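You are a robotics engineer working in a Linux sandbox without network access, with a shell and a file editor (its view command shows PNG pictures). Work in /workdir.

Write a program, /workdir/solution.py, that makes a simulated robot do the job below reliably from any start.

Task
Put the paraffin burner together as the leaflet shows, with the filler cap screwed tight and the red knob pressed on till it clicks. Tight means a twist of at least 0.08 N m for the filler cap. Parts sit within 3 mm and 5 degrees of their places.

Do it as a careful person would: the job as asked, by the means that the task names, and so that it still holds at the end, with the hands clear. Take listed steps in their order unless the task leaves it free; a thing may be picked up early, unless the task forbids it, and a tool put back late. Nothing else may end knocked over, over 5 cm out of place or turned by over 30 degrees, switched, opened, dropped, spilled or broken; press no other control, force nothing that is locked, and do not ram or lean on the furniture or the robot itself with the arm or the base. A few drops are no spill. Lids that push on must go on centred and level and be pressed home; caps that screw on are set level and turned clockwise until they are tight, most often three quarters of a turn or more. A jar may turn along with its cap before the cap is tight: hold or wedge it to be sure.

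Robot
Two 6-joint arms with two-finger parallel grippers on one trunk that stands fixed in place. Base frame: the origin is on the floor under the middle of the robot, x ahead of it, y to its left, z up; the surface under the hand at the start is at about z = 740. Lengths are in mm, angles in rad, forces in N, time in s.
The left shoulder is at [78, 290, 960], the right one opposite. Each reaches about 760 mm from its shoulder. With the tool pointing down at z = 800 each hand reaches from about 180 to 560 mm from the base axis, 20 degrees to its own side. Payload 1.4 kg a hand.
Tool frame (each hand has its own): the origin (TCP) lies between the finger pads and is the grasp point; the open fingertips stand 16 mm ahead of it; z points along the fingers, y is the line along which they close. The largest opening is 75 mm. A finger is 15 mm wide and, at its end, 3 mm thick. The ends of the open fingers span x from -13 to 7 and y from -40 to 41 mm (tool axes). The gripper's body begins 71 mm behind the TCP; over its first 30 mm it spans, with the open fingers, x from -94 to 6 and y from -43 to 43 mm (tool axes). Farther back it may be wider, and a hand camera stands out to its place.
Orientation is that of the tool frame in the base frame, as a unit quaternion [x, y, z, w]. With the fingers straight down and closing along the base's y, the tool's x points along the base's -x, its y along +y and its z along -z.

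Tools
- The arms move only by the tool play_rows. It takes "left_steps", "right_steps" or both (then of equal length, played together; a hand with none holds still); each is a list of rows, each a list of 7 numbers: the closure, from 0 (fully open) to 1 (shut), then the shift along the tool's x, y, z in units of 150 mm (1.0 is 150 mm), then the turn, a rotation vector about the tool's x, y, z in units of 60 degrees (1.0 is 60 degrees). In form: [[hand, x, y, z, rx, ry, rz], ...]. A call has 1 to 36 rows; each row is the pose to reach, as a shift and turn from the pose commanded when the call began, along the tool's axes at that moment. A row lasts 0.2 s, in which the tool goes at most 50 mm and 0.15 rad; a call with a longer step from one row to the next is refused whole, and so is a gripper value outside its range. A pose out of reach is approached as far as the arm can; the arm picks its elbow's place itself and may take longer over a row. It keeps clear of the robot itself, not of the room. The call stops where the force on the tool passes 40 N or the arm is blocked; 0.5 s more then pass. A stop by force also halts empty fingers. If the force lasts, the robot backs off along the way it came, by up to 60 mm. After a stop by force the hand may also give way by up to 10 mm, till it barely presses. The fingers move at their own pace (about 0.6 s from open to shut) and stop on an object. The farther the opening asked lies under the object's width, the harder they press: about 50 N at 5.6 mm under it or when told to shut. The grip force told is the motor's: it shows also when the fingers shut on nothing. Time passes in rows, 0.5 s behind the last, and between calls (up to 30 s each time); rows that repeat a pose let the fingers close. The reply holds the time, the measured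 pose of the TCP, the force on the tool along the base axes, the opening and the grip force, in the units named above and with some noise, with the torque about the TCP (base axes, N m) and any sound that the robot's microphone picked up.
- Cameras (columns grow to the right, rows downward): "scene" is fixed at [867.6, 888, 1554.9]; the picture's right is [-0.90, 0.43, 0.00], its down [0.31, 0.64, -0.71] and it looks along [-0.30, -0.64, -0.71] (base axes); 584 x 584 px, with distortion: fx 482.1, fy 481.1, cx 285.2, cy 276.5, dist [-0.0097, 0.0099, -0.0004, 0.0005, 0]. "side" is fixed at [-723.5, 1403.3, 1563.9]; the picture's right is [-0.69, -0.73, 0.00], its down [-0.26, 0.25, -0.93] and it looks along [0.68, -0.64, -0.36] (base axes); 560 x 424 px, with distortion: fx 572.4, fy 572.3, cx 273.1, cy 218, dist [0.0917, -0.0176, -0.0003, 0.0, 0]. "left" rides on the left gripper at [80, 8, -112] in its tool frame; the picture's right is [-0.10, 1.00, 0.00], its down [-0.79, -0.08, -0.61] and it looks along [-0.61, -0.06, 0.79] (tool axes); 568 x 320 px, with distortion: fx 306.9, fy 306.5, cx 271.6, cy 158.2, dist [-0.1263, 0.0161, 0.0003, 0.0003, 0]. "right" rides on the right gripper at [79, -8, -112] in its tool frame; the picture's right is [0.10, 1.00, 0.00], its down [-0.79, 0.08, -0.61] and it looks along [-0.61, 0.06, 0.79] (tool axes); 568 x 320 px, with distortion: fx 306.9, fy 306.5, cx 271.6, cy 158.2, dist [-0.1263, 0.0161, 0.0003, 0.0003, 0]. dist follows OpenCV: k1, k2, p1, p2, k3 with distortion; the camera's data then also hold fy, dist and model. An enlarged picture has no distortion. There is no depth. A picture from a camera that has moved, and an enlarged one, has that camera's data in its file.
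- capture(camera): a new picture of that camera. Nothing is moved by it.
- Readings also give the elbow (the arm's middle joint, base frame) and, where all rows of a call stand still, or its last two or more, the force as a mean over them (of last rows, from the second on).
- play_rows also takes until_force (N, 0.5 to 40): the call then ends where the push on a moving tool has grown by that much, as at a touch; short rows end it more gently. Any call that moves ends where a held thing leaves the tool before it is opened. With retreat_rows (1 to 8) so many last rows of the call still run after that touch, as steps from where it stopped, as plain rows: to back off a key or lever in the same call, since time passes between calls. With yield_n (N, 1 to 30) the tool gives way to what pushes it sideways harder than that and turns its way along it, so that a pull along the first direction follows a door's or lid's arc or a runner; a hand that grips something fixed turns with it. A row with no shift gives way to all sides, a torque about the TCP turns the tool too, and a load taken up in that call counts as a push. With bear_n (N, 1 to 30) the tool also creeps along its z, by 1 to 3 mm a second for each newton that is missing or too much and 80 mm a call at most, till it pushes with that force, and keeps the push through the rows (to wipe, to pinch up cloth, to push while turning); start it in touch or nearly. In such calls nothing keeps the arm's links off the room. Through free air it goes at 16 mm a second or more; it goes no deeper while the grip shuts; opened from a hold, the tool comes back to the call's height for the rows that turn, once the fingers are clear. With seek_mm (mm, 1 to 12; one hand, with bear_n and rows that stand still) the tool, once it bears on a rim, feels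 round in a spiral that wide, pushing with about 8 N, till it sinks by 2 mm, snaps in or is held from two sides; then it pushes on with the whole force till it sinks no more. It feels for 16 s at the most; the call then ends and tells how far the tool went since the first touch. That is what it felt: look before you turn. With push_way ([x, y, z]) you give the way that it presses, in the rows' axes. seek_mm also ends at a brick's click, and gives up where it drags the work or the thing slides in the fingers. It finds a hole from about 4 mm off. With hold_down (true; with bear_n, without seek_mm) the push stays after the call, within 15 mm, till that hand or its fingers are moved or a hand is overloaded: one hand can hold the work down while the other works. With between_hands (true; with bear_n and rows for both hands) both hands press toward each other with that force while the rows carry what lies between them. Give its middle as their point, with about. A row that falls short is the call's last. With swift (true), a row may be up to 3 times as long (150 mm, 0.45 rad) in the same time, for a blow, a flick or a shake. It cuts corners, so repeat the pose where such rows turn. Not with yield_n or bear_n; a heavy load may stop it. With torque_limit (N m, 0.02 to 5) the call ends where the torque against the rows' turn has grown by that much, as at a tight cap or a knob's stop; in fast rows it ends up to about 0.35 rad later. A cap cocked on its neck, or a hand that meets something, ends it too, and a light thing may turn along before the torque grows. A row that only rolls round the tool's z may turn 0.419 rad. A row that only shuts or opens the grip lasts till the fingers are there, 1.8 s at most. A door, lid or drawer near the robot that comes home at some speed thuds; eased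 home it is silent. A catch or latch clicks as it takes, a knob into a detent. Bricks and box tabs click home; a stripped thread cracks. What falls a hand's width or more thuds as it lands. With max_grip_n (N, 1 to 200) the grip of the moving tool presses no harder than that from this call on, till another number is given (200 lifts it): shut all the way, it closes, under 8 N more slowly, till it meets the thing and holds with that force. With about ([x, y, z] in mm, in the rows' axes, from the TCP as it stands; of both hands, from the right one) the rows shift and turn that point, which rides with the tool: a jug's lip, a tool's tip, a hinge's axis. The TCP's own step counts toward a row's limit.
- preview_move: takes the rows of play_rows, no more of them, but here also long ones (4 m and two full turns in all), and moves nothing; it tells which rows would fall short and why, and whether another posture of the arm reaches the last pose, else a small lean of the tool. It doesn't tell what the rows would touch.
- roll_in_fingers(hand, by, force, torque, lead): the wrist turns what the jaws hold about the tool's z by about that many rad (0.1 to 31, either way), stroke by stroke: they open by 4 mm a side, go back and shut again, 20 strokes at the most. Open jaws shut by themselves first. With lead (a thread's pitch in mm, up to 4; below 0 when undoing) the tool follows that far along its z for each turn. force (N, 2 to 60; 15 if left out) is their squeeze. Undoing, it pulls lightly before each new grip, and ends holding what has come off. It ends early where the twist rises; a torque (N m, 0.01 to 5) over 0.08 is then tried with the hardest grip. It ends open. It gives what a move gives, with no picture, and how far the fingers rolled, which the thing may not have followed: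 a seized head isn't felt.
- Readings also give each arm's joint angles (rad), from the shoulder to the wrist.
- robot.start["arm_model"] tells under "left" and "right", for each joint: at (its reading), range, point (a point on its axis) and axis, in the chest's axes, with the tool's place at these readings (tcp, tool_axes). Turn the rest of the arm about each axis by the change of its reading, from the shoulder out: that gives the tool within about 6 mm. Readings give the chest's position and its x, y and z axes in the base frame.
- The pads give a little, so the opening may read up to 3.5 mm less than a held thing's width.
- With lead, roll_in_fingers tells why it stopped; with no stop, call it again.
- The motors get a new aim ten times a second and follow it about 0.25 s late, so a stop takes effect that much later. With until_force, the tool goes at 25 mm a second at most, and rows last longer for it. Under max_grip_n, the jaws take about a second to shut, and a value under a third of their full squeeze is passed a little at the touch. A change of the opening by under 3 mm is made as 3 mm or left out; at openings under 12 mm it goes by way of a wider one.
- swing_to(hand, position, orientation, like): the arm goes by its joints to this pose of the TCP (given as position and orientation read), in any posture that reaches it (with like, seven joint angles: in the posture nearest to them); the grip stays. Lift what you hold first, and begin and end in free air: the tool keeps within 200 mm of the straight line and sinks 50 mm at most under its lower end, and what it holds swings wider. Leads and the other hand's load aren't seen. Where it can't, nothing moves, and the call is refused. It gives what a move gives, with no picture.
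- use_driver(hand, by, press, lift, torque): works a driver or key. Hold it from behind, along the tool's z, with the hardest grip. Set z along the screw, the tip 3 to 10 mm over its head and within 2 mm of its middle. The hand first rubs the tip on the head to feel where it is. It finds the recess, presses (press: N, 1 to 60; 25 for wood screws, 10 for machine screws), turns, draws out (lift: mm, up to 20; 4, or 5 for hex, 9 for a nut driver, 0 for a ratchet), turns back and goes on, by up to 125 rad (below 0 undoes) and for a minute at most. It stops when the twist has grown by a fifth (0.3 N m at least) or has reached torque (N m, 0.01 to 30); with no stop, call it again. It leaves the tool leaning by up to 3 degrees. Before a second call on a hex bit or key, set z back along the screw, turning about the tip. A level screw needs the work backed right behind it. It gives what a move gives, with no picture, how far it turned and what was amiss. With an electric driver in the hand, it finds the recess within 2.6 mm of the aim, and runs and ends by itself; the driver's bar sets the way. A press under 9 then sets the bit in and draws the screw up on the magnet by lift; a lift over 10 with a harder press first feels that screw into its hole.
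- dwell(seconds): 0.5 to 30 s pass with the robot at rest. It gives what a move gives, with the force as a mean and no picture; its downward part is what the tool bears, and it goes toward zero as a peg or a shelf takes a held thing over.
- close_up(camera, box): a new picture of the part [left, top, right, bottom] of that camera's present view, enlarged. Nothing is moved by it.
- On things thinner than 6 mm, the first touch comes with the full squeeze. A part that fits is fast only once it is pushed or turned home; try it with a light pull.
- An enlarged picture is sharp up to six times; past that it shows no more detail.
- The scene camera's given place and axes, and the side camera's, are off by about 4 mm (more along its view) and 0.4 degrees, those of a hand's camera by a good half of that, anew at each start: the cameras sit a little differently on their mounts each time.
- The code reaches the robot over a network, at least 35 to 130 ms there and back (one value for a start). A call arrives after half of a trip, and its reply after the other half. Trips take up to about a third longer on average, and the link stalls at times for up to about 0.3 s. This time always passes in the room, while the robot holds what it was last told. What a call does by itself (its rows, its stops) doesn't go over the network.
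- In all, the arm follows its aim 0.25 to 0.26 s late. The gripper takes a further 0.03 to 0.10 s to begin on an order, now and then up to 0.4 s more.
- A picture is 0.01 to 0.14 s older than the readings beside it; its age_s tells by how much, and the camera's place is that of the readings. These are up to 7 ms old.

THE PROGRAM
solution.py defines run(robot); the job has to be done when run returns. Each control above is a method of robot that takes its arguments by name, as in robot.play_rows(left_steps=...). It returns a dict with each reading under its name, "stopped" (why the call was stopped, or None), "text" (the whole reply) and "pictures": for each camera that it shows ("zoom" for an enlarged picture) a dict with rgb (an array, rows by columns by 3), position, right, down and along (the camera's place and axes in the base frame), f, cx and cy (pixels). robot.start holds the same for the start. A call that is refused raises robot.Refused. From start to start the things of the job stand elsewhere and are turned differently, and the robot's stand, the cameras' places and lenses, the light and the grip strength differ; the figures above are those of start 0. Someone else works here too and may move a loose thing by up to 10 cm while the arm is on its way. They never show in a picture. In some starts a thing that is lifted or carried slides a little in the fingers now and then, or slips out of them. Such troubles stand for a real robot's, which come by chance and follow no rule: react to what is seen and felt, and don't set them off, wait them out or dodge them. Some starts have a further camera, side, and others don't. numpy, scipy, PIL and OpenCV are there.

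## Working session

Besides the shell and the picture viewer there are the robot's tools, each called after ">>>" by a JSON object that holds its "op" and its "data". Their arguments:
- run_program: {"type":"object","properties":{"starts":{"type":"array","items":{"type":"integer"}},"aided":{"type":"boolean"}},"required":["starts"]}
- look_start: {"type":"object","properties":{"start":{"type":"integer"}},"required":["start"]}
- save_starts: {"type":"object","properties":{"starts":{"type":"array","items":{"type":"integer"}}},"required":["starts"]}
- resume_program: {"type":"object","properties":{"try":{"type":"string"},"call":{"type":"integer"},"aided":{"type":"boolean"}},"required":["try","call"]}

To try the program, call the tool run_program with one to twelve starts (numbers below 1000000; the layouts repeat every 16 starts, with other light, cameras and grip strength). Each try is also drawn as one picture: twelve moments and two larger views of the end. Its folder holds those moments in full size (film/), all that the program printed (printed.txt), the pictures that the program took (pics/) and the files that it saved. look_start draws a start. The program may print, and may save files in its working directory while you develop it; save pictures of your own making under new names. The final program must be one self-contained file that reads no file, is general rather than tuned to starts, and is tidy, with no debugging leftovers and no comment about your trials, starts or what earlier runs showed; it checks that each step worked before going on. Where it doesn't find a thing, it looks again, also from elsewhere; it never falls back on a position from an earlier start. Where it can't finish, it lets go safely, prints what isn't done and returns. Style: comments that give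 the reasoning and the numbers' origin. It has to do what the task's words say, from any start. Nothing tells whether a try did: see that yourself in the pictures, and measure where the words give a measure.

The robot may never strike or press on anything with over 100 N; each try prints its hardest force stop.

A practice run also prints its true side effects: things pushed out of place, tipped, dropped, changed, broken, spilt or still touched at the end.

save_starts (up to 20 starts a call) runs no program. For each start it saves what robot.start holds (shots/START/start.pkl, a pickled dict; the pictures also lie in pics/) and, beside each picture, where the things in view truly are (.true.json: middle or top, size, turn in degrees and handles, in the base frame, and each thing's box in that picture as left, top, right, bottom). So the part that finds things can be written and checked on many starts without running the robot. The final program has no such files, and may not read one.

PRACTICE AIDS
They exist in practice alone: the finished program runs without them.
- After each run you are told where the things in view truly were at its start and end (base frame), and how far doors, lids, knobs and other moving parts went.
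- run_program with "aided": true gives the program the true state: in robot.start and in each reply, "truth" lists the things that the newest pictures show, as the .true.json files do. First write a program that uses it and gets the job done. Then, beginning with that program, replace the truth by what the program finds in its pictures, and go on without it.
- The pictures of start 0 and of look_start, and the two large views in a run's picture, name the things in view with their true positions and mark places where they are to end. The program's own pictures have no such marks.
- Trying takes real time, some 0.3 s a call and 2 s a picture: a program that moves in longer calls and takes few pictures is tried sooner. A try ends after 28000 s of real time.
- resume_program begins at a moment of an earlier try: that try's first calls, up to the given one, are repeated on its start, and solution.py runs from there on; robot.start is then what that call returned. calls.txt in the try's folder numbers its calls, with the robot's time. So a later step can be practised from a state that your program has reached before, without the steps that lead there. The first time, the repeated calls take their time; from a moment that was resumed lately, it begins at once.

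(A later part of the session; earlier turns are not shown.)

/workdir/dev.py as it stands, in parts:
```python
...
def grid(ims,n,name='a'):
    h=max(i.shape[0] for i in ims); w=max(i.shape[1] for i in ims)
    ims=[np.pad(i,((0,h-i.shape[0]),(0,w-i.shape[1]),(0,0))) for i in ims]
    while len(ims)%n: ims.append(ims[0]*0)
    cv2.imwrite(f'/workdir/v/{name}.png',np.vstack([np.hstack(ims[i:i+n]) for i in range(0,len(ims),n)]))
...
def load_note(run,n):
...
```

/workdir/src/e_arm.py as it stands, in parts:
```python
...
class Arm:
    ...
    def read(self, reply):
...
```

```bash
cd /workdir; cat src/e_arm.py src/f_room.py
```

```text
# ---------------------------------------------------------------- the arms

# A finger's cross sections (z, far x, near x, thickness) in the tool's frame, as pictures of it show them.
FINGER = np.array([(16, -3, 5, 3), (0, -13, 6, 5), (-20, -27, 6, 13), (-45, -55, 6, 25), (-57, -70, 6, 27)])
OPEN = 75.0
STIFFNESS = np.array([80.0, 80, 80, 10, 10, 10])      # N m per rad: the joints' give against the force readings


def hand_hulls(width):
    """Corners of the convex pieces of fingers and body, in the tool's frame."""
    hulls = [[(x, side * (width / 2 + y), z) for z, x0, x1, t in FINGER[k:k + 2] for x in (x0, x1) for y in (0, t)]
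             for side in (1, -1) for k in range(len(FINGER) - 1)]
    return np.array(hulls + [[(x, y, z) for x in (-94, 6) for y in (-66, 66) for z in (-56, -72)]], float)


def hand_balls(width):
    """Balls (x, y, z, radius) in the tool's frame that cover fingers, body, wrist and camera."""
    balls = []
    for z in (15, 8, 0, -9, -18, -27, -36, -45, -57):
        x0, x1, t = (np.interp(-z, -FINGER[:, 0], FINGER[:, k]) for k in (1, 2, 3))
        for side in (1, -1):
            balls += [(x, side * (width / 2 + 1), z, 1) for x in np.linspace(x0 + 1, x1 - 1, int((x1 - x0) / 12) + 2)]
            balls += [(x, side * (width / 2 + y * t - 1), z, 1) for x, y in ((x1 - 1, 1), ((x0 + x1) / 2, 0.7))]
    span = max(43, width / 2 + 27) - 8
    balls += [(x, y, -65, 8) for x in np.linspace(-86, -2, 7) for y in np.linspace(-span, span, 7)]
    balls += [(x, y, -88, 14) for x in (-80, -44, -8) for y in (-29, 0, 29)]
    balls += [(-HAND_OFFSET, 0, z, 36) for z in (-110, -140, -170)]
    balls += [(x, 0, -124, 14) for x in (0, 22, 44, 66)] + [(88, y, -121, 19) for y in (-8, 8)]
    return np.array(balls, float)


def zoom_box(lens, camera, points, border):
    """The box, in a camera's own pixels, that holds the points; six times is the most that shows more detail."""
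    p = apply(inv(camera), points)
    depth = np.maximum(p[:, 2:], 30)
    xy = np.clip(p[:, :2] / depth, -1.3, 1.3)
    r2 = (xy ** 2).sum(1, keepdims=True)
    uv = xy * (1 + lens["dist"][0] * r2 + lens["dist"][1] * r2 ** 2) * lens["f"] + [lens["cx"], lens["cy"]]
    size = np.array(lens["rgb"].shape[1::-1], float)
    low = np.clip((uv - border * lens["f"] / depth).min(0), 0, size)
    high = np.clip((uv + border * lens["f"] / depth).max(0), 0, size)
    half = size / 2 * np.clip(((high - low) / size).max(), 1 / 6, 1)
    centre = np.clip((low + high) / 2, half, size - half)
    return np.r_[centre - half, centre + half].tolist()


class Arm:
    """One arm, addressed in calibrated poses of the TCP."""

    def __init__(self, robot, name, calibration):
        self.robot, self.name, self.calibration = robot, name, calibration
        self.chain = Chain(1 if name == "left" else -1)
        self.slots = slice(0, 12) if name == "left" else slice(12, 24)
        self.read(robot.start)
        self.lens = robot.start["pictures"][name]
        self.given_mount = inv(self.chain.tool(self.q)) @ View(self.lens).T
        self.command = self.chain.tool(self.q)    # rows count from the commanded pose, so it is kept track of
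        self.in_step = False
        self.opening = OPEN
        self.load, self.hold = None, np.eye(4)    # the thing in the fingers and its pose in the tool's frame

    def read(self, reply):
        # The position is given more finely than the joint angles are.
        q = np.delete(reply[self.name + "_joint angles"], 2)
        finer = self.chain.joints(pose(reply[self.name + "_position"], self.chain.tool(q)[:3, :3]))
        self.q = q if finer is None or np.abs(finer - q).max() > 0.005 else finer
        self.width = reply[self.name + "_width"]
        self.force = np.array(reply[self.name + "_contact_force"])
        self.reply = reply

    @property
    def offsets(self):
        return self.calibration.x[self.slots][:6]

    @property
    def mount(self):
        return moved(self.given_mount, self.calibration.x[self.slots][6:])

    @property
    def T(self):
        return self.tool(self.q)

    @property
    def lag(self):
        return self.chain.joints(self.command) - self.q

    def tool(self, q):
        return self.chain.tool(q + self.offsets)

    def joints(self, T):
        """Joint readings at which the tool truly has the pose T."""
        q = self.chain.joints(T)
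        if q is None:
            raise Trouble("the %s hand can't reach %s" % (self.name, T[:3, 3].round()))
        return q - self.offsets

    def margin(self, T):
        """Least distance (rad) to a joint's stop or to the stretched elbow; negative out of reach."""
        q = self.chain.joints(T)
        if q is None:
            return -1.0
        q = q - self.offsets
        return min((q - LIMITS[:, 0]).min(), (LIMITS[:, 1] - q).min(), (min(q[2], q[2] + self.offsets[2]) - FOREARM_BEND) / 2)

    def bearing(self, point):
        return heading_of(point[:2] - self.chain.base[:2])

    def balls(self, qs, local):
        """For each posture, the balls that ride with the tool and those of forearm and wrist, in the base frame."""
        out = []
        for q in qs:
            T, (_, _, elbow, wrist, hand, _), _ = self.chain.frames(q + self.offsets)
            links = [elbow, (elbow + wrist) / 2, (elbow + 3 * wrist) / 4, wrist, hand]
            out.append(np.c_[np.vstack([apply(T, local[:, :3]), links]), np.r_[local[:, 3], 60, 60, 55, 50, 45]])
        return np.array(out)

    def body(self, width=None):
        """Balls round the hand and what it carries, in the tool's frame."""
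        balls = hand_balls(self.width if width is None else width)
        return np.vstack([balls, self.load.balls(self.hold)]) if self.load else balls

    def bulk(self):
        """A few large balls round this arm, for the other one to keep clear of."""
        local = [(0, 0, 0, 45), (-15, 30, -45, 45), (-15, -30, -45, 45), (-60, 25, -70, 50), (-60, -25, -70, 50),
                 (-44, 0, -140, 45), (25, 0, -122, 30), (85, 0, -121, 30)]
        if self.load:
            local.append((*apply(self.hold, self.load.middle), self.load.size))
        return self.balls([self.q], np.array(local, float))[0]

    def play(self, commands, **options):
        """Run through commanded poses; tells whether the last one was got to."""
        closure = float(np.clip(1 - self.opening / OPEN, 0, 1))
        for first in range(0, len(commands), 36):
            batch = commands[first:first + 36]
            rows = [[closure] + (twist_between(self.command, T) / np.repeat([150, np.pi / 3], 3)).tolist() for T in batch]
            self.read(self.robot.play_rows(**{self.name + "_steps": rows}, **options))
            self.command = batch[-1]
            if self.reply["stopped"]:
                self.command, self.in_step = self.chain.tool(self.q), False
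                return False
        return True

    def steps(self, qs, stride, turn=0.12):
        """Straight lines through commanded postures, cut into rows of at most stride mm and turn rad."""
        rows, A = [], self.command
        for B in map(self.chain.tool, qs):
            d, w = B[:3, 3] - A[:3, 3], rotvec(A[:3, :3].T @ B[:3, :3])
            n = int(max(np.linalg.norm(d) / stride, np.linalg.norm(w) / turn)) + 1
            rows += [pose(A[:3, 3] + d * k / n, A[:3, :3] @ rot(w * k / n)) for k in range(1, n + 1)]
            A = B
        return rows

    def go(self, *poses, stride=12.0, lag=0.0, **options):
        """Go through poses in straight lines; friction leaves the joints behind, which lag can make up for."""
        return self.play(self.steps([self.joints(T) + lag for T in poses], stride), **options)

    def shift(self, *moves, stride=6.0, **options):
        """Shift the command by each of these vectors in turn, so that the lag stays as it is."""
        T = self.tool(self.chain.joints(self.command))
        return self.go(*(pose(move) @ T for move in np.cumsum(moves, 0)), stride=stride, **options)

    def glide(self, T, last=12.0):
        """Go straight to T; the lag that shows on the way is made up for over the last mm."""
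        way = self.T[:3, 3] - T[:3, 3]
        if np.linalg.norm(way) > last + 10:
            self.go(pose(unit(way) * last) @ T)
        return self.go(T, stride=6.0, lag=self.lag)

    def settle(self, T, rise=12.0):
        """Bring the tool to T from above, making up for the lag that it has after such an approach.

        Each joint sticks within about 0.008 rad of its command, on the side that it came from. So every joint backs
        off by more than twice that and comes in the same way each time; the lag then repeats and can be cancelled.
        """
        goal = self.joints(T)
        aim = goal + self.lag
        down = goal - self.joints(pose(UP * rise) @ T)
        back = np.where(np.abs(down) > 0.003, np.sign(down), 1.0) * np.array([0.012, 0, 0, 0.012, 0.022, 0.022])
        return self.play(self.steps([aim - down * a - back * b for a, b in ((1, 0), (1.2, 1), (0.8, 0), (0, 0))], 6.0))

    def yielding(self, force):
        """How far the joints' commands must lie beyond them to press down with this force (N)."""
        T, points, axes = self.chain.frames(self.q)
        return -force * np.cross(axes, T[:3, 3] - points)[:, 2] / 1000 / STIFFNESS

    def sync(self):
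        """Name the present pose outright, in free air: after a stop the robot's command isn't known."""
        if not self.in_step:
            T = self.chain.tool(self.q)
            self.read(self.robot.swing_to(hand=self.name, position=T[:3, 3].tolist(), like=np.insert(self.q, 2, 0).tolist(),
                                          orientation=Rotation.from_matrix(T[:3, :3]).as_quat().tolist()))
            self.command, self.in_step = T, True

    def fingers(self, opening, **options):
        self.opening = opening
        self.play([self.command] * 3, **options)

    def picture(self, points=None, border=8.0):
        """A view in the calibrated frame, enlarged to these points and border mm around them."""
        if points is None:
            view = View(self.robot.capture(camera=self.name)["pictures"][self.name])
        else:
            box = zoom_box(self.lens, self.T @ self.mount, points, border)
            view = View(self.robot.close_up(camera=self.name, box=box)["pictures"]["zoom"])
        q = self.chain.joints(view.T @ inv(self.given_mount))
        self.q = self.q if q is None else q
        view.T = self.T @ self.mount
        return view


# ---------------------------------------------------------------- the room

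class Thing:
    """Something to keep clear of; T is its pose, None while it is not on the table or not found."""

    def __init__(self, name, shape):
        self.name, self.shape, self.T = name, shape, None

    @property
    def corners(self):
        s = self.shape.solids
        half = s[:, 3:6] + s[:, 6:] * [1, 1, 0]
        low, high = (s[:, :3] - half).min(0), (s[:, :3] + half).max(0)
        return np.array([(x, y, z) for x in (low[0], high[0]) for y in (low[1], high[1]) for z in (low[2], high[2])])

    @property
    def middle(self):
        return self.corners.mean(0)

    @property
    def size(self):
        return np.linalg.norm(np.ptp(self.corners, axis=0)) / 2

    @property
    def height(self):
        return self.corners[-1, 2]

    def outline(self, T):
        """Points all over its edges."""
        return apply(T, self.shape.samples(np.array([1e3, 0, 1e3]), 15.0)[0])

    def balls(self, T):
        points = self.outline(T)
        return np.c_[points, np.full(len(points), 1.0)]


class Part(Thing):
    """A part of the burner.

    seat: where its foot belongs in the tank's frame; mouth: the height at which it first has to fit closely;
    grip: the point where it is pinched, the width there and the squeeze (N).
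    """

    def __init__(self, name, shape, seat, mouth, grip, width, squeeze):
        super().__init__(name, shape)
        self.seat, self.mouth, self.grip = np.array(seat, float), mouth, np.array(grip, float)
        self.width, self.squeeze = width, squeeze
        self.opening = min(width + 22, OPEN)


def pinch(point, heading, pitch, deep):
    """The tool's pose with point between the pads: near their tips, or where they are wider if deep."""
    R = tool_axes(heading, pitch)
    return pose(point - R @ ([-2.5, 0, 4.0] if deep else [0, 0, 10.5]), R)


def backed(T, distance):
    """T drawn back, halfway between up and along the fingers: straight up would be out of reach for far things."""
    return pose(distance * unit(UP - T[:3, 2])) @ T


def raised(T, height):
    return pose(UP * height) @ T


class Room:
    """What stands where, and ways through it."""
    CLEARANCE = 22.0      # on the way: the tool's lag and cut corners take up to half of it

    def __init__(self, arms):
        self.arms, self.things = arms, []
        self.floor = TABLE
        self.random = np.random.default_rng(0)

    def other(self, arm):
        return self.arms[arm is self.arms[0]]

    def distances(self, points, radii, skip=()):
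        """From balls to the table, the robot's plate and each thing: one row for each of these."""
        rows = [points[:, 2] - self.floor, PLATE.distance(points)]
        for thing in self.things:
            if thing.T is not None and thing not in skip:
                local = apply(inv(thing.T), points)
                rows.append(np.linalg.norm(local - thing.middle, axis=1) - thing.size)
                near = rows[-1] - radii < 40
                rows[-1][near] = thing.shape.distance(local[near])
        return np.array(rows) - radii

    def gaps(self, arm, qs, body, skip=(), alone=False):
        """Clearance of an arm from each obstacle (rows) in each posture (columns)."""
        balls = arm.balls(qs, body)
        points, radii = balls[..., :3].reshape(-1, 3), balls[..., 3].ravel()
        rows = self.distances(points, radii, skip)
        if not alone:
            bulk = self.other(arm).bulk()
            rows = np.vstack([rows, (cdist(points, bulk[:, :3]) - bulk[:, 3]).min(1) - radii - 20])
        return rows.reshape(len(rows), len(qs), -1).min(2)

    def risk(self, arm, poses, body, skip=()):
        """A cost for poses that come near obstacles or the ends of the reach; infinite if they won't do."""
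        margin = min(map(arm.margin, poses))
        if margin < 0.04:
            return np.inf
        gaps = self.gaps(arm, [arm.joints(T) for T in poses], body, skip, alone=True).min(1)
        return np.inf if gaps.min() < 1.5 else 6 * np.exp(-gaps / 5).sum() + 4 * np.exp(-margin / 0.07)

    def in_sight(self, arm, eye, point, skip=()):
        """Whether nothing, the other arm included, stands between a camera and a point."""
        line = point + unit(eye - point) * np.arange(12, np.linalg.norm(eye - point), 5)[:, None]
        other = self.other(arm)
        balls = other.balls([other.q], hand_balls(other.width))[0]
        return (self.distances(line, np.zeros(len(line)), skip)[1:].min() > 2
                and (cdist(line, balls[:, :3]) - balls[:, 3]).min() > 8)

    @staticmethod
    def between(a, b):
        """Postures from a to b, about 20 mm apart: no joint is more than 700 mm from the hand."""
        n = int(np.linalg.norm((b - a) * [600, 600, 500, 300, 220, 180]) / 20) + 1
        return a + (b - a) * np.linspace(0, 1, n + 1)[:, None]

    def route(self, arm, goal, body):
        """Postures along a short free way to the goal, through random ones where needed; None if there is none."""
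        ends = [arm.T, goal]
        poses = ends + [raised(T, up) for T in ends for up in (30, 60, 110)] + [backed(T, d) for T in ends for d in (40, 90)]
        leans = [(wrap(heading_of(T[:, 1]) - np.pi / 2 - arm.bearing(T[:3, 3])), np.arctan2(-T[2, 0], -T[2, 2])) for T in ends]
        for u in self.random.uniform(-0.1, 1.1, 250):
            p = (1 - u) * ends[0][:3, 3] + u * goal[:3, 3] + self.random.normal([0, 0, 70], [70, 70, 60])
            swing, pitch = (1 - u) * np.array(leans[0]) + u * np.array(leans[1]) + self.random.normal(0, 0.2, 2)
            poses.append(pose(p, tool_axes(arm.bearing(p) + swing, pitch)))
        qs = np.array([arm.q, arm.joints(goal)] + [arm.joints(T) for T in poses[2:] if arm.margin(T) > 0.06])
        gaps = self.gaps(arm, qs, body).min(0)
        keep = (gaps > self.CLEARANCE) | (np.arange(len(qs)) < 2)
        qs, gaps = qs[keep], gaps[keep]
        weighted = qs * [450, 450, 400, 250, 180, 120]
        cost, checked = cdist(weighted, weighted) + 25, set()
        for _ in range(300):
            before = dijkstra(cost, indices=0, return_predecessors=True)[1]
            if before[1] < 0:
                break
            path = [1]
            while path[0]:
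                path.insert(0, before[path[0]])
            for i, j in zip(path, path[1:]):
                if (i, j) not in checked:
                    leg = self.between(qs[i], qs[j])
                    # Next to an end that is closer than the clearance, it is enough to be drawing away.
                    ramp = 3.0 * np.arange(len(leg)) - 1
                    need = np.minimum(np.minimum(gaps[i] + ramp, gaps[j] + ramp[::-1]), self.CLEARANCE)
                    if (self.gaps(arm, leg, body).min(0) < need).any():
                        cost[i, j] = cost[j, i] = np.inf
                        break
                    checked.add((i, j))
            else:
                return [q for i, j in zip(path, path[1:]) for q in [*self.between(qs[i], qs[j])[1:], qs[j]]]
        return None
```

```bash
cd /workdir; cat src/g_hands.py exp/dbg.py
```

```text
# ---------------------------------------------------------------- looking and handling

PITCHES = np.radians([-25, -12, 0, 10, 20, 28, 36, 44, 52, 60, 68])
SWINGS = np.radians([0, 15, -15, 30, -30, 45, -45, 60, -60, 80, -80])


def level(T):
    return pose(T[:3, 3], yawed(heading_of(T[:, 0])))


def make_parts():
    """The parts in the leaflet's order."""
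    return [Part("knob", KNOB, (*SPINDLE, 61), 72.3, (0, 0, 11.5), 25.8, 40),
            Part("filler cap", CAP, (*NECK, 55), 69, (0, 0, 11), 31.6, 20),
            Part("wick", WICK, (0, 0, 55), 94, (0, 0, 30), 38, 20),
            Part("collar", COLLAR, (0, 0, 55), 99, (0, 0, 13), 59.6, 20),
            Part("narrow tube", NARROW, (0, 0, 94), 103, (0, 0, 48), 29.4, 20),
            Part("wide tube", WIDE, (0, 0, 83), 91, (0, 0, 62), 50.8, 20),
            Part("jacket", JACKET, (0, 0, 77), 163, (0, 0, 62), 59.6, 20),
            Part("spreader", SPREADER, (0, 0, 150), 160, (0, 0, 22), 14, 20),
            *[Part("leg", LEG, (*socket, 55), 79, (0, 0, 108), 12.8, 20) for socket in SOCKETS],
            Part("pot stand", STAND, (0, 0, 182), 194, (48, 0, 15), 5.3, 60)]


class Hands:
    """Both arms with what they know of the table: travelling, looking, taking and setting down."""

    def __init__(self, robot):
        self.robot, self.calibration = robot, Calibration()
        self.arms = [Arm(robot, name, self.calibration) for name in ("left", "right")]
        self.room = Room(self.arms)
        self.tank, self.holder, self.parts = Thing("tank", TANK), Thing("leg holder", HOLDER), make_parts()
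        self.room.things = [self.tank, self.holder] + self.parts

    def look(self, arm, points=None, border=8.0):
        """A view from a hand, with both hands masked and all things known to hide what is behind them."""
        view = arm.picture(points, border)
        for each in self.arms:
            for hull in hand_hulls(each.width):
                corners = apply(each.T, hull)
                depth = view.project(corners)[1]
                if depth.min() > 20:
                    view.mask(corners, (1.5 if each is arm else 3.0) * view.f[0] / depth.mean())
            if each.load:
                view.hiders[each.load] = each.T @ each.hold
        view.hiders.update({thing: thing.T for thing in self.room.things if thing.T is not None})
        return view

    def park(self, arm):
        """Out of the way, high in front of its own shoulder."""
        self.travel(arm, pose(arm.chain.base + [230, 0, 50], tool_axes(0, 0.2)), polite=False)

    def travel(self, arm, goal, opening=None, polite=True):
        """Go to a pose by a free way; the other arm makes room if need be. False if there is no way."""
        arm.sync()
        body = arm.body() if opening is None else np.vstack([arm.body(), arm.body(opening)])
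        other = self.room.other(arm)
        if polite and not other.load and self.room.gaps(arm, [arm.joints(goal)], body)[-1, 0] < 40:
            self.park(other)
        way = self.room.route(arm, goal, body)
        if way is None and polite and not other.load:
            self.park(other)
            way = self.room.route(arm, goal, body)
        if way is None:
            return False
        arm.opening = arm.opening if opening is None else opening
        if not arm.play(arm.steps(way, 30.0)):
            raise Trouble("the %s arm was stopped on its way: %s" % (arm.name, arm.reply["stopped"]))
        return True

    def face(self, arm, point, swing, pitch, distance, skip=()):
        """Bring a hand's camera to see a point, as nearly as can be at this swing, pitch and distance."""
        choices = np.stack(np.meshgrid(np.arange(-6, 7) * 0.2, np.arange(-2, 8) * 0.15, np.arange(150, 620, 35)), -1).reshape(-1, 3)
        cost = np.linalg.norm((choices - [swing, pitch, distance]) / [0.5, 0.3, 90], axis=1)
        body, lens, tries = arm.body(), arm.mount[:3, 3], 0
        for s, p, d in choices[np.argsort(cost)]:
            R = tool_axes(arm.bearing(point) + s, p)
            # 24 degrees off the tool's axis is the middle of what the fingers leave free.
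            T = pose(point - R @ (lens + d * np.array([-np.sin(0.42), 0, np.cos(0.42)])), R)
            if (arm.margin(T) > 0.08 and self.room.gaps(arm, [arm.joints(T)], body).min() > 30
                    and self.room.in_sight(arm, apply(T, lens), point, skip)):
                tries += 1
                if self.travel(arm, T, None if arm.load else OPEN, polite=False):
                    return True
                if tries > 4:
                    break
        return False

    def calibrate(self):
        """Each hand sees the tank from several sides; that gives its joints' offsets."""
        for arm in self.arms:
            for swing, pitch in ((0, 0.3), (0.8, 0.2), (0, 0.7), (-0.8, 0.2), (0, 0.0)):
                if not self.face(arm, apply(self.tank.T, [0, 0, 60]), swing, pitch, 290, [self.tank]):
                    continue
                sure = np.sqrt(np.diag(self.calibration.P)[arm.slots][3:6].max()) < 0.012
                view = self.look(arm, self.tank.outline(self.tank.T), 25 if sure else 60)
                view.hiders.pop(self.tank)
                variants = [pose(R=yawed(a)) for a in (-0.06, 0, 0.06)]
                fit = locate([view], TANK, self.tank.T, [50, 50, 30], spread(30, 5, 10), variants, 3.0)
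                note("cal", [view], [(TANK, fit.T)], fit.support)
                if fit.support > 0.3 and self.calibration.update(arm, inv(view.T) @ fit.T, fit.cov):
                    self.tank.T = self.calibration.tank()
            self.park(arm)

    def grips(self, arm, part, T, pitch, swings=SWINGS):
        """Poses of the part (T, turned as its symmetry allows) and of the tool that pinches it."""
        if part.shape is STAND:
            turns = [T @ pose(R=yawed(np.radians(a))) for a in FINS]
            headings = [(P, heading_of(P[:, 0]) + flip) for P in turns for flip in (0, np.pi)]
        else:
            headings = [(pose(T[:3, 3], yawed(h)), h) for h in arm.bearing(T[:3, 3]) + swings]
        return [(P, pinch(apply(P, part.grip), h, pitch, part.grip[2] > 25)) for P, h in headings]

    def best_grip(self, arm, part, T, pitch, lift, opening):
        """The least risky way to hold a part that is at T, and to raise it by lift: cost, its pose, the tool's pose."""
        best, body = (np.inf, None, None), hand_balls(opening)
        saved, part.T = part.T, T
        for P, G in self.grips(arm, part, T, pitch):
            cost = 0.8 * wrap(heading_of(G[:, 1]) - np.pi / 2 - arm.bearing(G[:3, 3])) ** 2
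            if cost < best[0]:
                cost += self.room.risk(arm, [G, raised(G, lift)] + [backed(G, d) for d in (12, 25, 40, 55)], body)
                best = min(best, (cost, P, G), key=lambda choice: choice[0])
        part.T = saved
        return best

    def measure(self, arm, part, reach, doubt):
        """Look for a part on the table within reach mm of where it was; its pose, or None."""
        view = self.look(arm, part.outline(part.T), reach + 3)
        view.hiders.pop(part)
        spins = np.arange(-3, 4) * 0.003 * reach if part.shape is STAND else (0,)
        fit = locate([view], part.shape, part.T, [reach, reach, 1], spread([doubt, doubt, 1.0], 0.3, 5 if part.shape is STAND else 0.01),
                     [pose(R=yawed(a)) for a in spins])
        note("see " + part.name, [view], [(part.shape, fit.T)], fit.support, fit.T[:3, 3] - part.T[:3, 3])
        return level(fit.T) if fit.support > 0.25 and fit.count > 30 else None

    def take(self, arm, part, pitch):
        """Pick a standing part up; False if it is not where it was."""
        lift = 45 if part.shape is LEG else 25
        self.face(arm, apply(part.T, part.grip), 0, 0.1, 170 + part.size, [part])
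        seen = self.measure(arm, part, 16, 10)
        if seen is None:
            return False
        cost, part.T, G = self.best_grip(arm, part, seen, pitch, lift, part.opening)
        if not self.travel(arm, backed(G, 55), part.opening):
            raise Trouble("there is no way to the " + part.name)
        seen = self.measure(arm, part, 4, 1.5)
        if seen is None:
            return False
        G, part.T = seen @ inv(part.T) @ G, seen
        arm.glide(G)
        say("grasp miss", twist_between(G, arm.T) * [1, 1, 1, 57, 57, 57])
        arm.fingers(0, max_grip_n=part.squeeze)
        say("width", arm.width, arm.reply[arm.name + "_grasp_force"], twist_between(G, arm.T) * [1, 1, 1, 57, 57, 57])
        # The pads centre the part and stand it square to themselves.
        hold = inv(arm.T) @ part.T
        point = apply(hold, part.grip) * [1, 0, 1]
        R = rot(np.cross(hold[:3, 1], [0, np.sign(hold[1, 1]), 0])) @ hold[:3, :3]
        arm.load, arm.hold, part.T = part, pose(point - R @ part.grip, R), None
        arm.go(raised(arm.T, lift))
        return True


# ---- dev only
import pickle, time
np.set_printoptions(precision=2, suppress=True, linewidth=200)
DBG = dict(n=0, t0=time.time(), robot=None, notes=[])
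def say(*a):
    print('[%5.0f|%4.0f]' % (DBG.get('time', 0), time.time() - DBG['t0']), *[np.round(x, 2) if isinstance(x, (float, np.floating)) else x for x in a], flush=True)
def note(tag, views, items, *rest):
    DBG['n'] += 1
    say('#%d' % DBG['n'], tag, *rest)
    ims = []
    for view in views:
        im = (255 * (view.rgb[:, :, ::-1] / 255.) ** .7).astype(np.uint8)
        im[view.free == 0] = im[view.free == 0] // 2 + np.array([40, 0, 0], np.uint8)
        im = cv2.resize(im, None, fx=1.5, fy=1.5, interpolation=cv2.INTER_CUBIC)
        saved = view.hiders
        for k, (shape, T) in enumerate(items):
            view.hiders = {t: P for t, P in saved.items() if t.shape is not shape}
            for u, v in (view.edges(shape, T, 2.0)[1] + .5) * 1.5 - .5:
                cv2.circle(im, (int(round(u * 4)), int(round(v * 4))), 3, [(255, 0, 255), (0, 255, 255), (255, 255, 0)][k % 3], -1, cv2.LINE_AA, 2)
        view.hiders = saved
        ims.append(im[::-1, ::-1] if im.shape[0] < im.shape[1] else im)
    im = np.ascontiguousarray(np.hstack(ims))
    cv2.putText(im, '%d %s' % (DBG['n'], tag), (5, 20), 0, .6, (0, 0, 255), 2)
    cv2.imwrite('n%03d.jpg' % DBG['n'], im, [cv2.IMWRITE_JPEG_QUALITY, 88])
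    rec = dict(tag=tag, items=[(vars(s), T) for s, T in items], rest=rest,
               views=[dict(T=v.T, f=v.f, c=v.c, rgb=cv2.imencode('.png', v.rgb)[1], free=cv2.imencode('.png', v.free)[1], hiders=[(t.name, vars(t.shape), P) for t, P in v.hiders.items()]) for v in views])
    pickle.dump(rec, open('n%03d.pkl' % DBG['n'], 'wb'))
_read = Arm.read
def _logged(self, reply):
    _read(self, reply)
    DBG['time'] = reply['time']
    if 'truth' in reply: DBG['truth'] = reply['truth']
    extra = [l for l in reply['text'].split('\n') if l and not l.startswith(('left_', 'right_', 'time', 'chest', 'left joints', 'right joints'))]
    if extra and reply['time'] > 0: say('  REPLY', self.name, extra)
Arm.read = _logged
NAMES = {'knob': 'wick knob', 'filler cap': 'filler cap', 'wick': 'burner wick', 'collar': 'burner collar', 'narrow tube': 'narrow flame tube', 'wide tube': 'wide flame tube', 'jacket': 'burner jacket', 'spreader': 'flame spreader', 'leg': 'burner leg', 'pot stand': 'pot stand', 'tank': 'paraffin burner tank', 'leg holder': 'leg holder'}
def tpose(t): return pose([t["centre"][0], t["centre"][1], t["foot_top_z"][0]], yawed(np.radians(t["yaw"] + (30 if "tank" in t["name"] or "stand" in t["name"] else 0))))
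def from_truth(job, truth):
    left = list(truth)
    for thing in job.room.things:
        for t in left:
            if t['name'] == NAMES.get(thing.name):
                thing.T = tpose(t); left.remove(t); break
def truth_now(robot):
    r = robot.capture(camera='scene')
    return r.get('truth', [])
```

```bash
cd /workdir; cat exp/e5.py; cat dev.py show.py mk.sh; nproc; free -g
```

```text
class Job(Hands):
    def sight(self, arm, part, reach):
        other = self.room.other(arm)
        P = arm.T @ arm.hold
        r = part.corners[-1, 0]
        below = apply(self.tank.T, [(*(part.seat[:2] + around(r + 6, a)), z) for a in (0, 90, 180, 270) for z in (part.mouth, part.mouth - 25)])
        points = np.vstack([part.outline(P), below])
        views = [self.look(a, points, reach + 4) for a in (arm, other)]
        pivot = np.r_[part.seat[:2], part.mouth]
        info = []
        for view in views:
            view.hiders.pop(self.tank)
            fit = locate([view], self.tank.shape, self.tank.T, reach, spread(2.0, 0.3, 0.5, pivot))
            fix = self.tank.T @ inv(fit.T)
            info += [fit.support, fit.count, apply(fit.T, pivot) - apply(self.tank.T, pivot)]
            view.T = fix @ view.T
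            view.hiders.pop(part)
            view.hiders[self.tank] = self.tank.T
        tool = views[0].T @ inv(arm.mount)
        fit = locate(views, part.shape, tool @ arm.hold, [reach, 2, reach], spread([3, 1.5, 3], [0.7, 3], 1.0 if part.shape is STAND else 0.01, part.grip))
        was, arm.hold = arm.hold, inv(tool) @ fit.T
        rel = inv(self.tank.T) @ fit.T
        for view in views: view.hiders[part] = fit.T
        note('sight ' + part.name, views, [(self.tank.shape, self.tank.T), (part.shape, fit.T)], *info, '| part', fit.support, fit.count, 'dhold', twist_between(was, arm.hold) * [1, 1, 1, 57, 57, 57])
        say('    off', rel[:3, 3] - pivot, 'tilt', np.degrees(rel[:2, 2]), 'sd', np.sqrt(np.diag(fit.cov)) * [1, 1, 1, 57, 57, 57] if fit.count else None)
        return fit.T

    def seat_pose(self, part):
        return self.tank.T @ pose(part.seat)

    def over(self, part):
        solids = self.tank.shape.solids
        near = np.linalg.norm(solids[:, :2] - part.seat[:2], axis=1) - solids[:, 6] < part.corners[-1, 0] + 5
        return (solids[near, 2] + solids[near, 5]).max() + 20 - part.seat[2]

    def choose(self, arm, part):
        costs = []
        for pitch in PITCHES:
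            a = self.best_grip(arm, part, part.T, pitch, 45 if part.shape is LEG else 25, part.opening)[0]
            b = self.best_grip(arm, part, self.seat_pose(part), pitch, self.over(part), min(part.width + 12, OPEN))[0] if a < np.inf else np.inf
            costs.append(a + b + 2 * (pitch - 0.15) ** 2)
        say(part.name, 'costs', np.array(costs))
        return min(costs), PITCHES[np.argmin(costs)]

    def mount(self, arm, part, pitch):
        other = self.room.other(arm)
        cost, S, G = self.best_grip(arm, part, self.seat_pose(part), pitch, self.over(part), min(part.width + 12, OPEN))
        if not self.travel(arm, raised(S, self.over(part)) @ inv(arm.hold)):
            raise Trouble('no way')
        mouth = apply(self.tank.T, [*part.seat[:2], part.mouth + 4])
        want = wrap(heading_of(G[:, 1]) - np.pi / 2 - other.chain.side * np.pi / 2 - other.bearing(mouth))
        say('observer', want, self.face(other, mouth, np.clip(want, -.6, .6), 0.5, 210))
        P = self.sight(arm, part, 9)
        depth = part.mouth - part.seat[2]
        H = raised(S, depth + 4)
        arm.glide(H @ inv(P) @ arm.T)
        for k in range(2):
            P = self.sight(arm, part, 4)
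            if part.shape is not STAND:
                H = pose(H[:3, 3], level(P)[:3, :3])
            miss = twist_between(H, P)
            frame = inv(self.tank.T) @ P @ inv(arm.T @ arm.hold)
            if np.hypot(*miss[:2]) < 1.0 and np.linalg.norm(miss[3:]) < 0.02:
                break
            arm.settle(H @ inv(P) @ arm.T)
        def where(tag):
            rel = frame @ arm.T @ arm.hold
            say('   ', tag, rel[:3, 3] - [*part.seat[:2], 0], 'tilt', np.degrees(rel[:2, 2]), 'F', arm.force, 'M', arm.reply['left_moment'], 'dq', arm.lag * 1000, 'w', arm.width)
            return rel[2, 3]
        z = where('hover')
        arm.shift(-UP * (z - part.mouth + min(depth, 8) + 4), stride=2.5)
        z = where('first')
        if z > part.mouth - 3:
            T = arm.tool(arm.chain.joints(arm.command))
            for r in (2, 3.5):
                arm.go(*[pose([*around(r, a), 0]) @ T for a in np.arange(0, 720, 45)], T)
                z = where('wiggle')
                if z < part.mouth - 3: break
        arm.shift(-UP * (z - part.seat[2] + 4), stride=4)
        z = where('second')
        T = arm.tool(arm.q)
        for f in (6, 12, 18, 24, 30) if part.shape is KNOB else (5, 10):
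            arm.go(T, lag=arm.yielding(f), stride=6)
            z = where('press %d' % f)
        arm.go(T, lag=arm.yielding(3))
        where('eased')
        self.sight(arm, part, 4)
        if part.shape is CAP:
            centre = apply(arm.T @ arm.hold, part.grip)
            b = arm.bearing(centre)
            ok = [h for h in np.radians(np.arange(-100, 101, 10)) if self.room.risk(arm, [pinch(centre, b + h, pitch, False)], hand_balls(42)) < 30]
            say('swings', np.degrees(ok))
            hi, lo = max(ok), min(ok)
            h = wrap(heading_of(arm.T[:, 1]) - np.pi / 2 - b)
            for stroke in range(8):
                for a in np.array_split(np.arange(h - 0.1, lo, -0.1), 3):
                    if not len(a): continue
                    done = arm.go(*[pinch(centre, b + x, pitch, False) for x in a], lag=arm.yielding(4), torque_limit=0.25)
                    say('stroke', stroke, np.degrees(a[-1]), 'h', np.degrees(wrap(heading_of(arm.T[:, 1]) - np.pi / 2 - b)), 'z', apply(arm.T @ arm.hold, part.grip) - centre, 'M', arm.reply['left_moment'], 'F', arm.force, 'dq', arm.lag * 1000)
                    if not done: break
                say([(t['centre'], t['foot_top_z'], t['tilt'], t['yaw']) for t in truth_now(self.robot) if t['name'] in (NAMES[part.name], NAMES['tank'])])
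                if not done: break
                arm.go(arm.T)
                arm.fingers(42)
                arm.go(*[pinch(centre, b + x, pitch, False) for x in np.arange(lo, hi, 0.15)], pinch(centre, b + hi, pitch, False))
                h = hi
                arm.fingers(0)
        arm.go(arm.T)
        arm.fingers(min(part.width + 12, OPEN))
        arm.load = None
        arm.go(backed(arm.T, 55))
        views = [self.look(a, part.outline(S), 20) for a in (arm, other)]
        for view in views:
            view.hiders.pop(self.tank)
            fit = locate([view], self.tank.shape + part.shape.at(*part.seat), self.tank.T, 5, spread(2.0, 0.3, 0.5, part.seat))
            view.T = self.tank.T @ inv(fit.T) @ view.T
            view.hiders[self.tank] = self.tank.T
        fit = locate(views, part.shape, S, [3, 3, 20], spread([2, 2, 8], 2, 0.01))
        rel = inv(self.tank.T) @ fit.T
        note('after ' + part.name, views, [(self.tank.shape, self.tank.T), (part.shape, fit.T)], fit.support, rel[:3, 3] - [*part.seat[:2], 0], np.degrees(rel[:2, 2]))
        say([(t['centre'], t['foot_top_z'], t['tilt']) for t in truth_now(self.robot) if t['name'] in (NAMES[part.name], NAMES['tank'])])
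        self.tank.shape = self.tank.shape + part.shape.at(*part.seat)


def run(robot):
    job = Job(robot)
    from_truth(job, robot.start['truth'])
    job.room.floor = 890
    job.calibrate()
    job.room.floor = job.calibration.table
    say('cal', np.degrees(job.arms[0].offsets), np.degrees(job.arms[1].offsets), job.calibration.x[6:9], job.calibration.x[18:21], job.calibration.x[24:])
    tank = job.tank.T
    from_truth(job, truth_now(robot))
    say('true tank', job.tank.T[:3, 3], heading_of(job.tank.T[:, 0]))
    job.tank.T = tank
    arm = job.arms[0]
    shown = set()
    for part in job.parts:
        cost, pitch = job.choose(arm, part)
        if cost == np.inf:
            continue
        if part.shape is not STAND:
            for sw, p, d in ((0.5, 0.5, 170), (-0.5, 0.9, 170)):
                if job.face(arm, apply(part.T, part.middle), sw, p, d, [part]): job.measure(arm, part, 10, 10)
        if job.take(arm, part, pitch):
            if part.name not in shown:
                shown.add(part.name)
                other = job.arms[1]
                for p in (pitch + 0.5, 1.45):
                    if job.travel(arm, pose([430, 100, 1020], tool_axes(-1.0, p))) and job.face(other, apply(arm.T @ arm.hold, [0, 0, 5]), 0.4, 0.9, 170):
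                        P = arm.T @ arm.hold
                        view = job.look(other, part.outline(P)[:None] if part.shape is not LEG else apply(P, [[0, 0, 0], [0, 0, 20]]), 10)
                        view.hiders.pop(part)
                        fit = locate([view], part.shape, P, 6, spread(3, 2, 1))
                        note('under ' + part.name, [view], [(part.shape, fit.T)], fit.support)
            job.mount(arm, part, pitch)
import pickle, glob, json, time, sys
def load(*files):
    src=''.join(open('/workdir/src/'+f).read() for f in files)
    exec(compile(src,'lib','exec'),globals())
load('a_kin.py','b_vis.py','c_parts.py','d_cal.py')
np.set_printoptions(precision=2,suppress=True,linewidth=200)
def draw(view,items,scale=1,gamma=.7,crop=None):
    im=(255*(view.rgb[:,:,::-1]/255.)**gamma).astype(np.uint8)
    im=cv2.resize(im,None,fx=scale,fy=scale,interpolation=cv2.INTER_CUBIC)
    al=[]
    for it in items:
        shape,T=it[:2]; col=it[2] if len(it)>2 else (255,0,255)
        uv=view.edges(shape,T,2.0)[1]; al.append(uv)
        for u,v in (uv+.5)*scale-.5: cv2.circle(im,(int(round(u*4)),int(round(v*4))),3,col,-1,cv2.LINE_AA,2)
    if crop and len(np.vstack(al)):
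        a=np.vstack(al)*scale; c=(a.min(0)+a.max(0))/2; h=(a.max(0)-a.min(0)).max()*.56
        s=crop/2/h
        im=cv2.warpAffine(im,np.array([[s,0,crop/2-c[0]*s],[0,s,crop/2-c[1]*s]]),(crop,crop),flags=cv2.INTER_AREA)
    return im
def grid(ims,n,name='a'):
    h=max(i.shape[0] for i in ims); w=max(i.shape[1] for i in ims)
    ims=[np.pad(i,((0,h-i.shape[0]),(0,w-i.shape[1]),(0,0))) for i in ims]
    while len(ims)%n: ims.append(ims[0]*0)
    cv2.imwrite(f'/workdir/v/{name}.png',np.vstack([np.hstack(ims[i:i+n]) for i in range(0,len(ims),n)]))
def pics(run): return [l for l in pickle.load(open(f'/workdir/runs/{run}/log.pkl','rb')) if l['kind']=='pic']
def tpose(t): return pose([t["centre"][0],t["centre"][1],t["foot_top_z"][0]],yawed(np.radians(t["yaw"]+(30 if "tank" in t["name"] or "stand" in t["name"] else 0))))
def locate0(view,shape,T,reach=30,cov=None,scales=(-.06,0,.06),spins=(0,),grain=1.2,top=4,**kw):
    cov=spread(20,5,5) if cov is None else cov
    eye=view.T[:3,3]; C=[]
    for s in scales:
      for sp in spins:
        T1=T@pose(R=yawed(sp)); T1[:3,3]+=s*(T[:3,3]-eye)
        for sc,a,b,mid in slide(view,shape,T1,reach,grain,2):
            T2=T1.copy(); T2[:3,3]+=(b-a)*np.linalg.norm(mid-eye)
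            R=rot(np.cross(a,b)); T3=pose(eye+R@(T1[:3,3]-eye),R@T1[:3,:3])
            C.append((sc,T3))
    C.sort(key=lambda c:-c[0])
    F=[refine([view],shape,c[1],T,cov,reaches=(4,2.5,1.5,1,.6,.4,.4),**kw) for c in C[:top]]
    return max(F,key=lambda f:f.support)
def bundle(make,par,free,obs,reach=.5,iters=6,verbose=True,prior=None):
    """obs: list of [view,T]; fits the free parameters and all poses"""
    for it in range(iters):
        shape=make(par); n=len(free)
        Hs=np.zeros((n,n)); gs=np.zeros(n); sup=[]
        for o in obs:
            view,T=o[:2]; cov=o[2] if len(o)>2 else spread(20,5,5)
            f=refine([view],shape,T,o[3] if len(o)>3 else T,cov,reaches=(reach,)); o[1]=T=f.T; sup.append(f.support)
            eye=apply(inv(T),view.T[:3,3])
            pts,uv,normal,edge=edges_id(view,shape,T,1.5)
            depth=view.project(apply(T,pts))[1]; px=max(reach*view.f[0]/np.median(depth),2.)
            off,w=find_edges(view,uv,normal,px); w=w/(1+(off/(.4*px))**2)**2/px**2
            nn=normal*view.f/depth[:,None]
            pull=np.c_[nn,-(nn*(uv-view.c)/view.f).sum(1)]@view.T[:3,:3].T@T[:3,:3]
            J=np.c_[pull,np.cross(pts,pull)]
            A=np.zeros((len(pts),n)); nc=len(shape.circles); nl=len(shape.lines)
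            for k,name in enumerate(free):
                s2=make({**par,name:par[name]+1e-3})
                dc=(s2.circles-shape.circles)/1e-3; dw=(s2.walls-shape.walls)/1e-3; dl=(s2.lines-shape.lines)/1e-3
                d=np.zeros_like(pts); m=edge<nc; e=edge[m]
                d[m]=dc[e,:3]+dc[e,3:]*np.c_[unit(pts[m,:2]-shape.circles[e,:2]),np.zeros(m.sum())]
                m=(edge>=nc)&(edge<nc+nl); e=edge[m]-nc; d[m]=(dl[e,:3]+dl[e,3:])/2
                m=edge>=nc+nl; e=(edge[m]-nc-nl)//2
                d[m,:2]=dw[e,:2]+dw[e,2:3]*unit(pts[m,:2]-shape.walls[e,:2])
                A[:,k]=(d*pull).sum(1)
            Hp=J.T@(J*w[:,None])+np.linalg.inv(cov); B=A.T@(J*w[:,None]); K=B@np.linalg.inv(Hp)
            Hs+=A.T@(A*w[:,None])-K@B.T; gs+=A.T@(w*off)-K@(J.T@(w*off)+(np.linalg.inv(cov)@twist_between(T,o[3]) if len(o)>3 else 0))
        d=np.linalg.solve(Hs+np.eye(n)*.5,gs)
        for k,name in enumerate(free): par[name]+=d[k]
    if verbose: print('support',np.mean(sup).round(3),{k:round(float(par[k]),2) for k in free})
    return par
def edge_stats(shape,obs,reach=.6):
    S={}
    for o in obs:
        view,T=o[:2]
        pts,uv,normal,edge=edges_id(view,shape,T,1.5)
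        depth=view.project(apply(T,pts))[1]; k=view.f[0]/np.median(depth); px=max(reach*k,2.)
        off,w=find_edges(view,uv,normal,px)
        for e in np.unique(edge): S.setdefault(e,[]).append(np.c_[off[edge==e]/k,w[edge==e]])
    nc=len(shape.circles); nl=len(shape.lines)
    for e in sorted(S):
        a=np.vstack(S[e]); d=shape.circles[e] if e<nc else shape.lines[e-nc] if e<nc+nl else shape.walls[(e-nc-nl)//2]
        if e>=nc+nl and (e-nc-nl)%2: continue
        print(e,d,len(a),'w %.2f  mean %.2f rms %.2f'%(a[:,1].mean(),np.average(a[:,0],weights=a[:,1]+1e-9),np.sqrt(np.average(a[:,0]**2,weights=a[:,1]+1e-9))))
class _T: pass
def mkshape(d): return Shape(**d)
def load_note(run,n):
    r=pickle.load(open(f'/workdir/runs/{run}/n{n:03d}.pkl','rb')); V=[]
    for d in r['views']:
        v=View.__new__(View); v.T=d['T']; v.f=d['f']; v.c=d['c']; v.rgb=cv2.imdecode(d['rgb'],1); v.free=cv2.imdecode(d['free'],0)
        v.size=np.array(v.rgb.shape[1::-1]); v.cache={}; v.hiders={}
        for name,s,P in d['hiders']:
            t=_T(); t.name=name; t.shape=mkshape(s); v.hiders[t]=P
        V.append(v)
    return r['tag'],V,[(mkshape(s),T) for s,T in r['items']],r['rest']
def notes(run): return sorted(int(f[-7:-4]) for f in glob.glob(f'/workdir/runs/{run}/n*.pkl'))
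def drop(view,name):
    view.hiders={t:P for t,P in view.hiders.items() if t.name!=name}; return view

def edges_id(view,shape,T,sp):
    pts,uv,normal=view.edges(shape,T,sp); eye=apply(inv(T),view.T[:3,3])
    allp=[];ids=[];k=0
    for key in ('circles','lines','walls'):
        for row in getattr(shape,key):
            p=Shape(**{key:row}).samples(eye,sp)[0]
            if key=='walls':
                h=len(p)//2; ids+= [k]*h+[k+1]*h; k+=2
            else: ids+=[k]*len(p); k+=1
            allp.append(p)
    from scipy.spatial import cKDTree
    edge=np.array(ids)[cKDTree(np.vstack(allp)).query(pts)[1]] if len(pts) else np.zeros(0,int)
    return pts,uv,normal,edge
import sys,cv2,numpy as np
run=sys.argv[1]; n=int(sys.argv[2]); ims=[]
for k in sys.argv[3:]:
    im=cv2.imread(f'/workdir/runs/{run}/n{int(k):03d}.jpg')
    ims.append(im)
h=max(i.shape[0] for i in ims); w=max(i.shape[1] for i in ims)
ims=[np.pad(i,((0,h-i.shape[0]),(0,w-i.shape[1]),(0,0))) for i in ims]
while len(ims)%n: ims.append(ims[0]*0)
cv2.imwrite('/workdir/v/a.png',np.vstack([np.hstack(ims[i:i+n]) for i in range(0,len(ims),n)]))
#!/bin/sh
# usage: mk.sh extra files...   (library first)
cd /workdir
cat src/a_kin.py src/b_vis.py src/c_parts.py src/d_cal.py src/e_arm.py src/f_room.py src/g_hands.py "$@" > solution.py
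python3 -m py_compile solution.py && rm -rf __pycache__
2
               total        used        free      shared  buff/cache   available
Mem:               3           0           3           0           0           3
Swap:              0           0           0
```

```bash
cd /workdir; grep -n "under\|#.* see" runs/008_start13/printed.txt | head -80; ls runs; ls runs/008_start13 | head; ls shots/0 shots/0/pics
```

```text
14:[  102|  80] #11 see knob 0.69 [-6.19  3.72  0.21]
15:[  108|  85] #12 see knob 0.73 [-6.29  3.76  0.39]
16:[  117|  92] #13 see knob 0.71 [-5.02  1.7   0.26]
17:[  121|  95] #14 see knob 0.78 [-0.66  2.22  0.19]
20:[  141| 116] #15 under knob 0.89
21:[  161| 140] #16 under knob 0.75
44:[  229| 225] #22 see filler cap 0.64 [-3.49  2.62  0.7 ]
45:[  236| 231] #23 see filler cap 0.7 [-4.82  2.71 -0.28]
46:[  242| 235] #24 see filler cap 0.6 [-3.79  1.6   0.38]
47:[  246| 238] #25 see filler cap 0.75 [-1.8  0.6  0.4]
50:[  273| 266] #26 under filler cap 0.75
51:[  294| 289] #27 under filler cap 0.74
94:[  469| 486] #33 see wick 0.43 [0.15 1.06 1.26]
95:[  474| 491] #34 see wick 0.5 [-1.24  0.26  1.21]
96:[  478| 494] #35 see wick 0.45 [-1.32 -2.42  0.5 ]
97:[  491| 503] #36 see wick 0.38 [ 1.02 -1.13  1.42]
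100:[  518| 530] #37 under wick 0.66
101:[  532| 546] #38 under wick 0.59
120:[  592| 619] #44 see collar 0.61 [-3.32 -2.05  3.49]
121:[  595| 622] #45 see collar 0.27 [-0.34 -5.81  1.54]
122:[  600| 626] #46 see collar 0.44 [-1.42 -3.35  2.46]
123:[  620| 641] #47 see collar 0.67 [-0.45  1.76  1.08]
126:[  641| 666] #48 under collar 0.79
127:[  660| 691] #49 under collar 0.79
146:[  743| 806] #55 see narrow tube 0.26 [-0.74 -6.12  0.78]
147:[  747| 809] #56 see narrow tube 0.24 [-3.79 -1.61 -0.27]
148:[  749| 812] #57 see narrow tube 0.25 [-0.54 -6.1   0.48]
150:[  759| 819] #58 see wide tube 0.58 [-3.88  1.87  0.95]
151:[  765| 824] #59 see wide tube 0.53 [-3.87  2.46 -0.06]
152:[  772| 828] #60 see wide tube 0.73 [-3.74  0.62  1.17]
153:[  775| 831] #61 see wide tube 0.62 [-0.08  1.5   0.38]
156:[  798| 854] #62 under wide tube 0.73
157:[  816| 871] #63 under wide tube 0.53
178:[  894| 984] #69 see jacket 0.23 [-3.71 -4.23  1.17]
179:[  900| 988] #70 see jacket 0.37 [-1.54 -8.18  1.24]
180:[  908| 994] #71 see jacket 0.31 [-0.42 -1.83  0.48]
183:[  929|1015] #72 under jacket 0.56
184:[  945|1032] #73 under jacket 0.44
204:[ 1012|1120] #79 see leg 0.43 [-3.31 -0.66  0.01]
205:[ 1016|1123] #80 see leg 0.59 [-1.81  0.38 -0.04]
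206:[ 1022|1128] #81 see leg 0.41 [ 7.24 -6.32  0.66]
207:[ 1039|1140] #82 see leg 0.38 [-3.14 -1.17 -0.37]
210:[ 1064|1167] #83 under leg 0.77
211:[ 1070|1175] #84 under leg 0.69
230:[ 1125|1262] #90 see leg 0.42 [-4.49 -1.1   0.02]
231:[ 1128|1264] #91 see leg 0.4 [-2.74  1.62  0.02]
232:[ 1134|1269] #92 see leg 0.45 [ 4.07 -4.62  0.42]
233:[ 1150|1279] #93 see leg 0.28 [-1.5  -1.39  0.21]
254:[ 1239|1407] #99 see leg 0.53 [-1.04  1.07  0.09]
255:[ 1242|1410] #100 see leg 0.51 [-0.97  0.61  0.04]
256:[ 1261|1425] #101 see leg 0.46 [-2.01 -1.21  0.07]
277:[ 1318|1513] #107 see pot stand 0.53 [-4.29  4.54 -0.22]
278:[ 1322|1516] #108 see pot stand 0.61 [ 0.94 -2.54  0.56]
281:[ 1353|1556] #109 under pot stand 0.47
282:[ 1363|1567] #110 under pot stand 0.57
002_start14
003_start8
004_start0
005_start0
005_start7
006_start13
006_start2
007_start2
008_start13
008_start6
calls.txt
film
film.png
n001.jpg
n001.pkl
n002.jpg
n002.pkl
n003.jpg
n003.pkl
n004.jpg
shots/0:
pics
start.pkl

shots/0/pics:
000_left.json
000_left.png
000_left.true.json
000_right.json
000_right.png
000_right.true.json
000_scene.json
000_scene.png
000_scene.true.json
000_side.json
000_side.png
000_side.true.json
```

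View /workdir/start0/pics/000_scene.png

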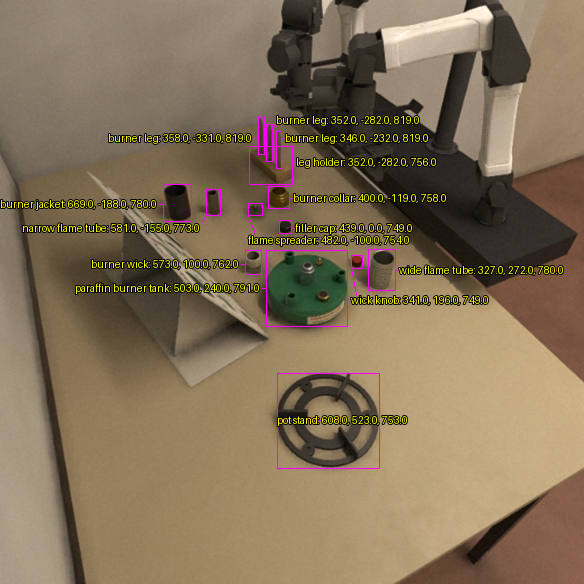

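```bash
cd /workdir; cat > /tmp/u.py <<'E'
exec(open('dev.py').read())
ims=[]
for n in (16,27,38,49,63,73,84,110):
    tag,V,items,rest=load_note('008_start13',n)
    im=(255*(V[0].rgb[:,:,::-1]/255.)**.6).astype(np.uint8)[::-1,::-1]
    ims.append(cv2.resize(np.ascontiguousarray(im),None,fx=1.3,fy=1.3,interpolation=cv2.INTER_CUBIC))
grid(ims,2)
E
python3 /tmp/u.py
```

```text
(no output)
```

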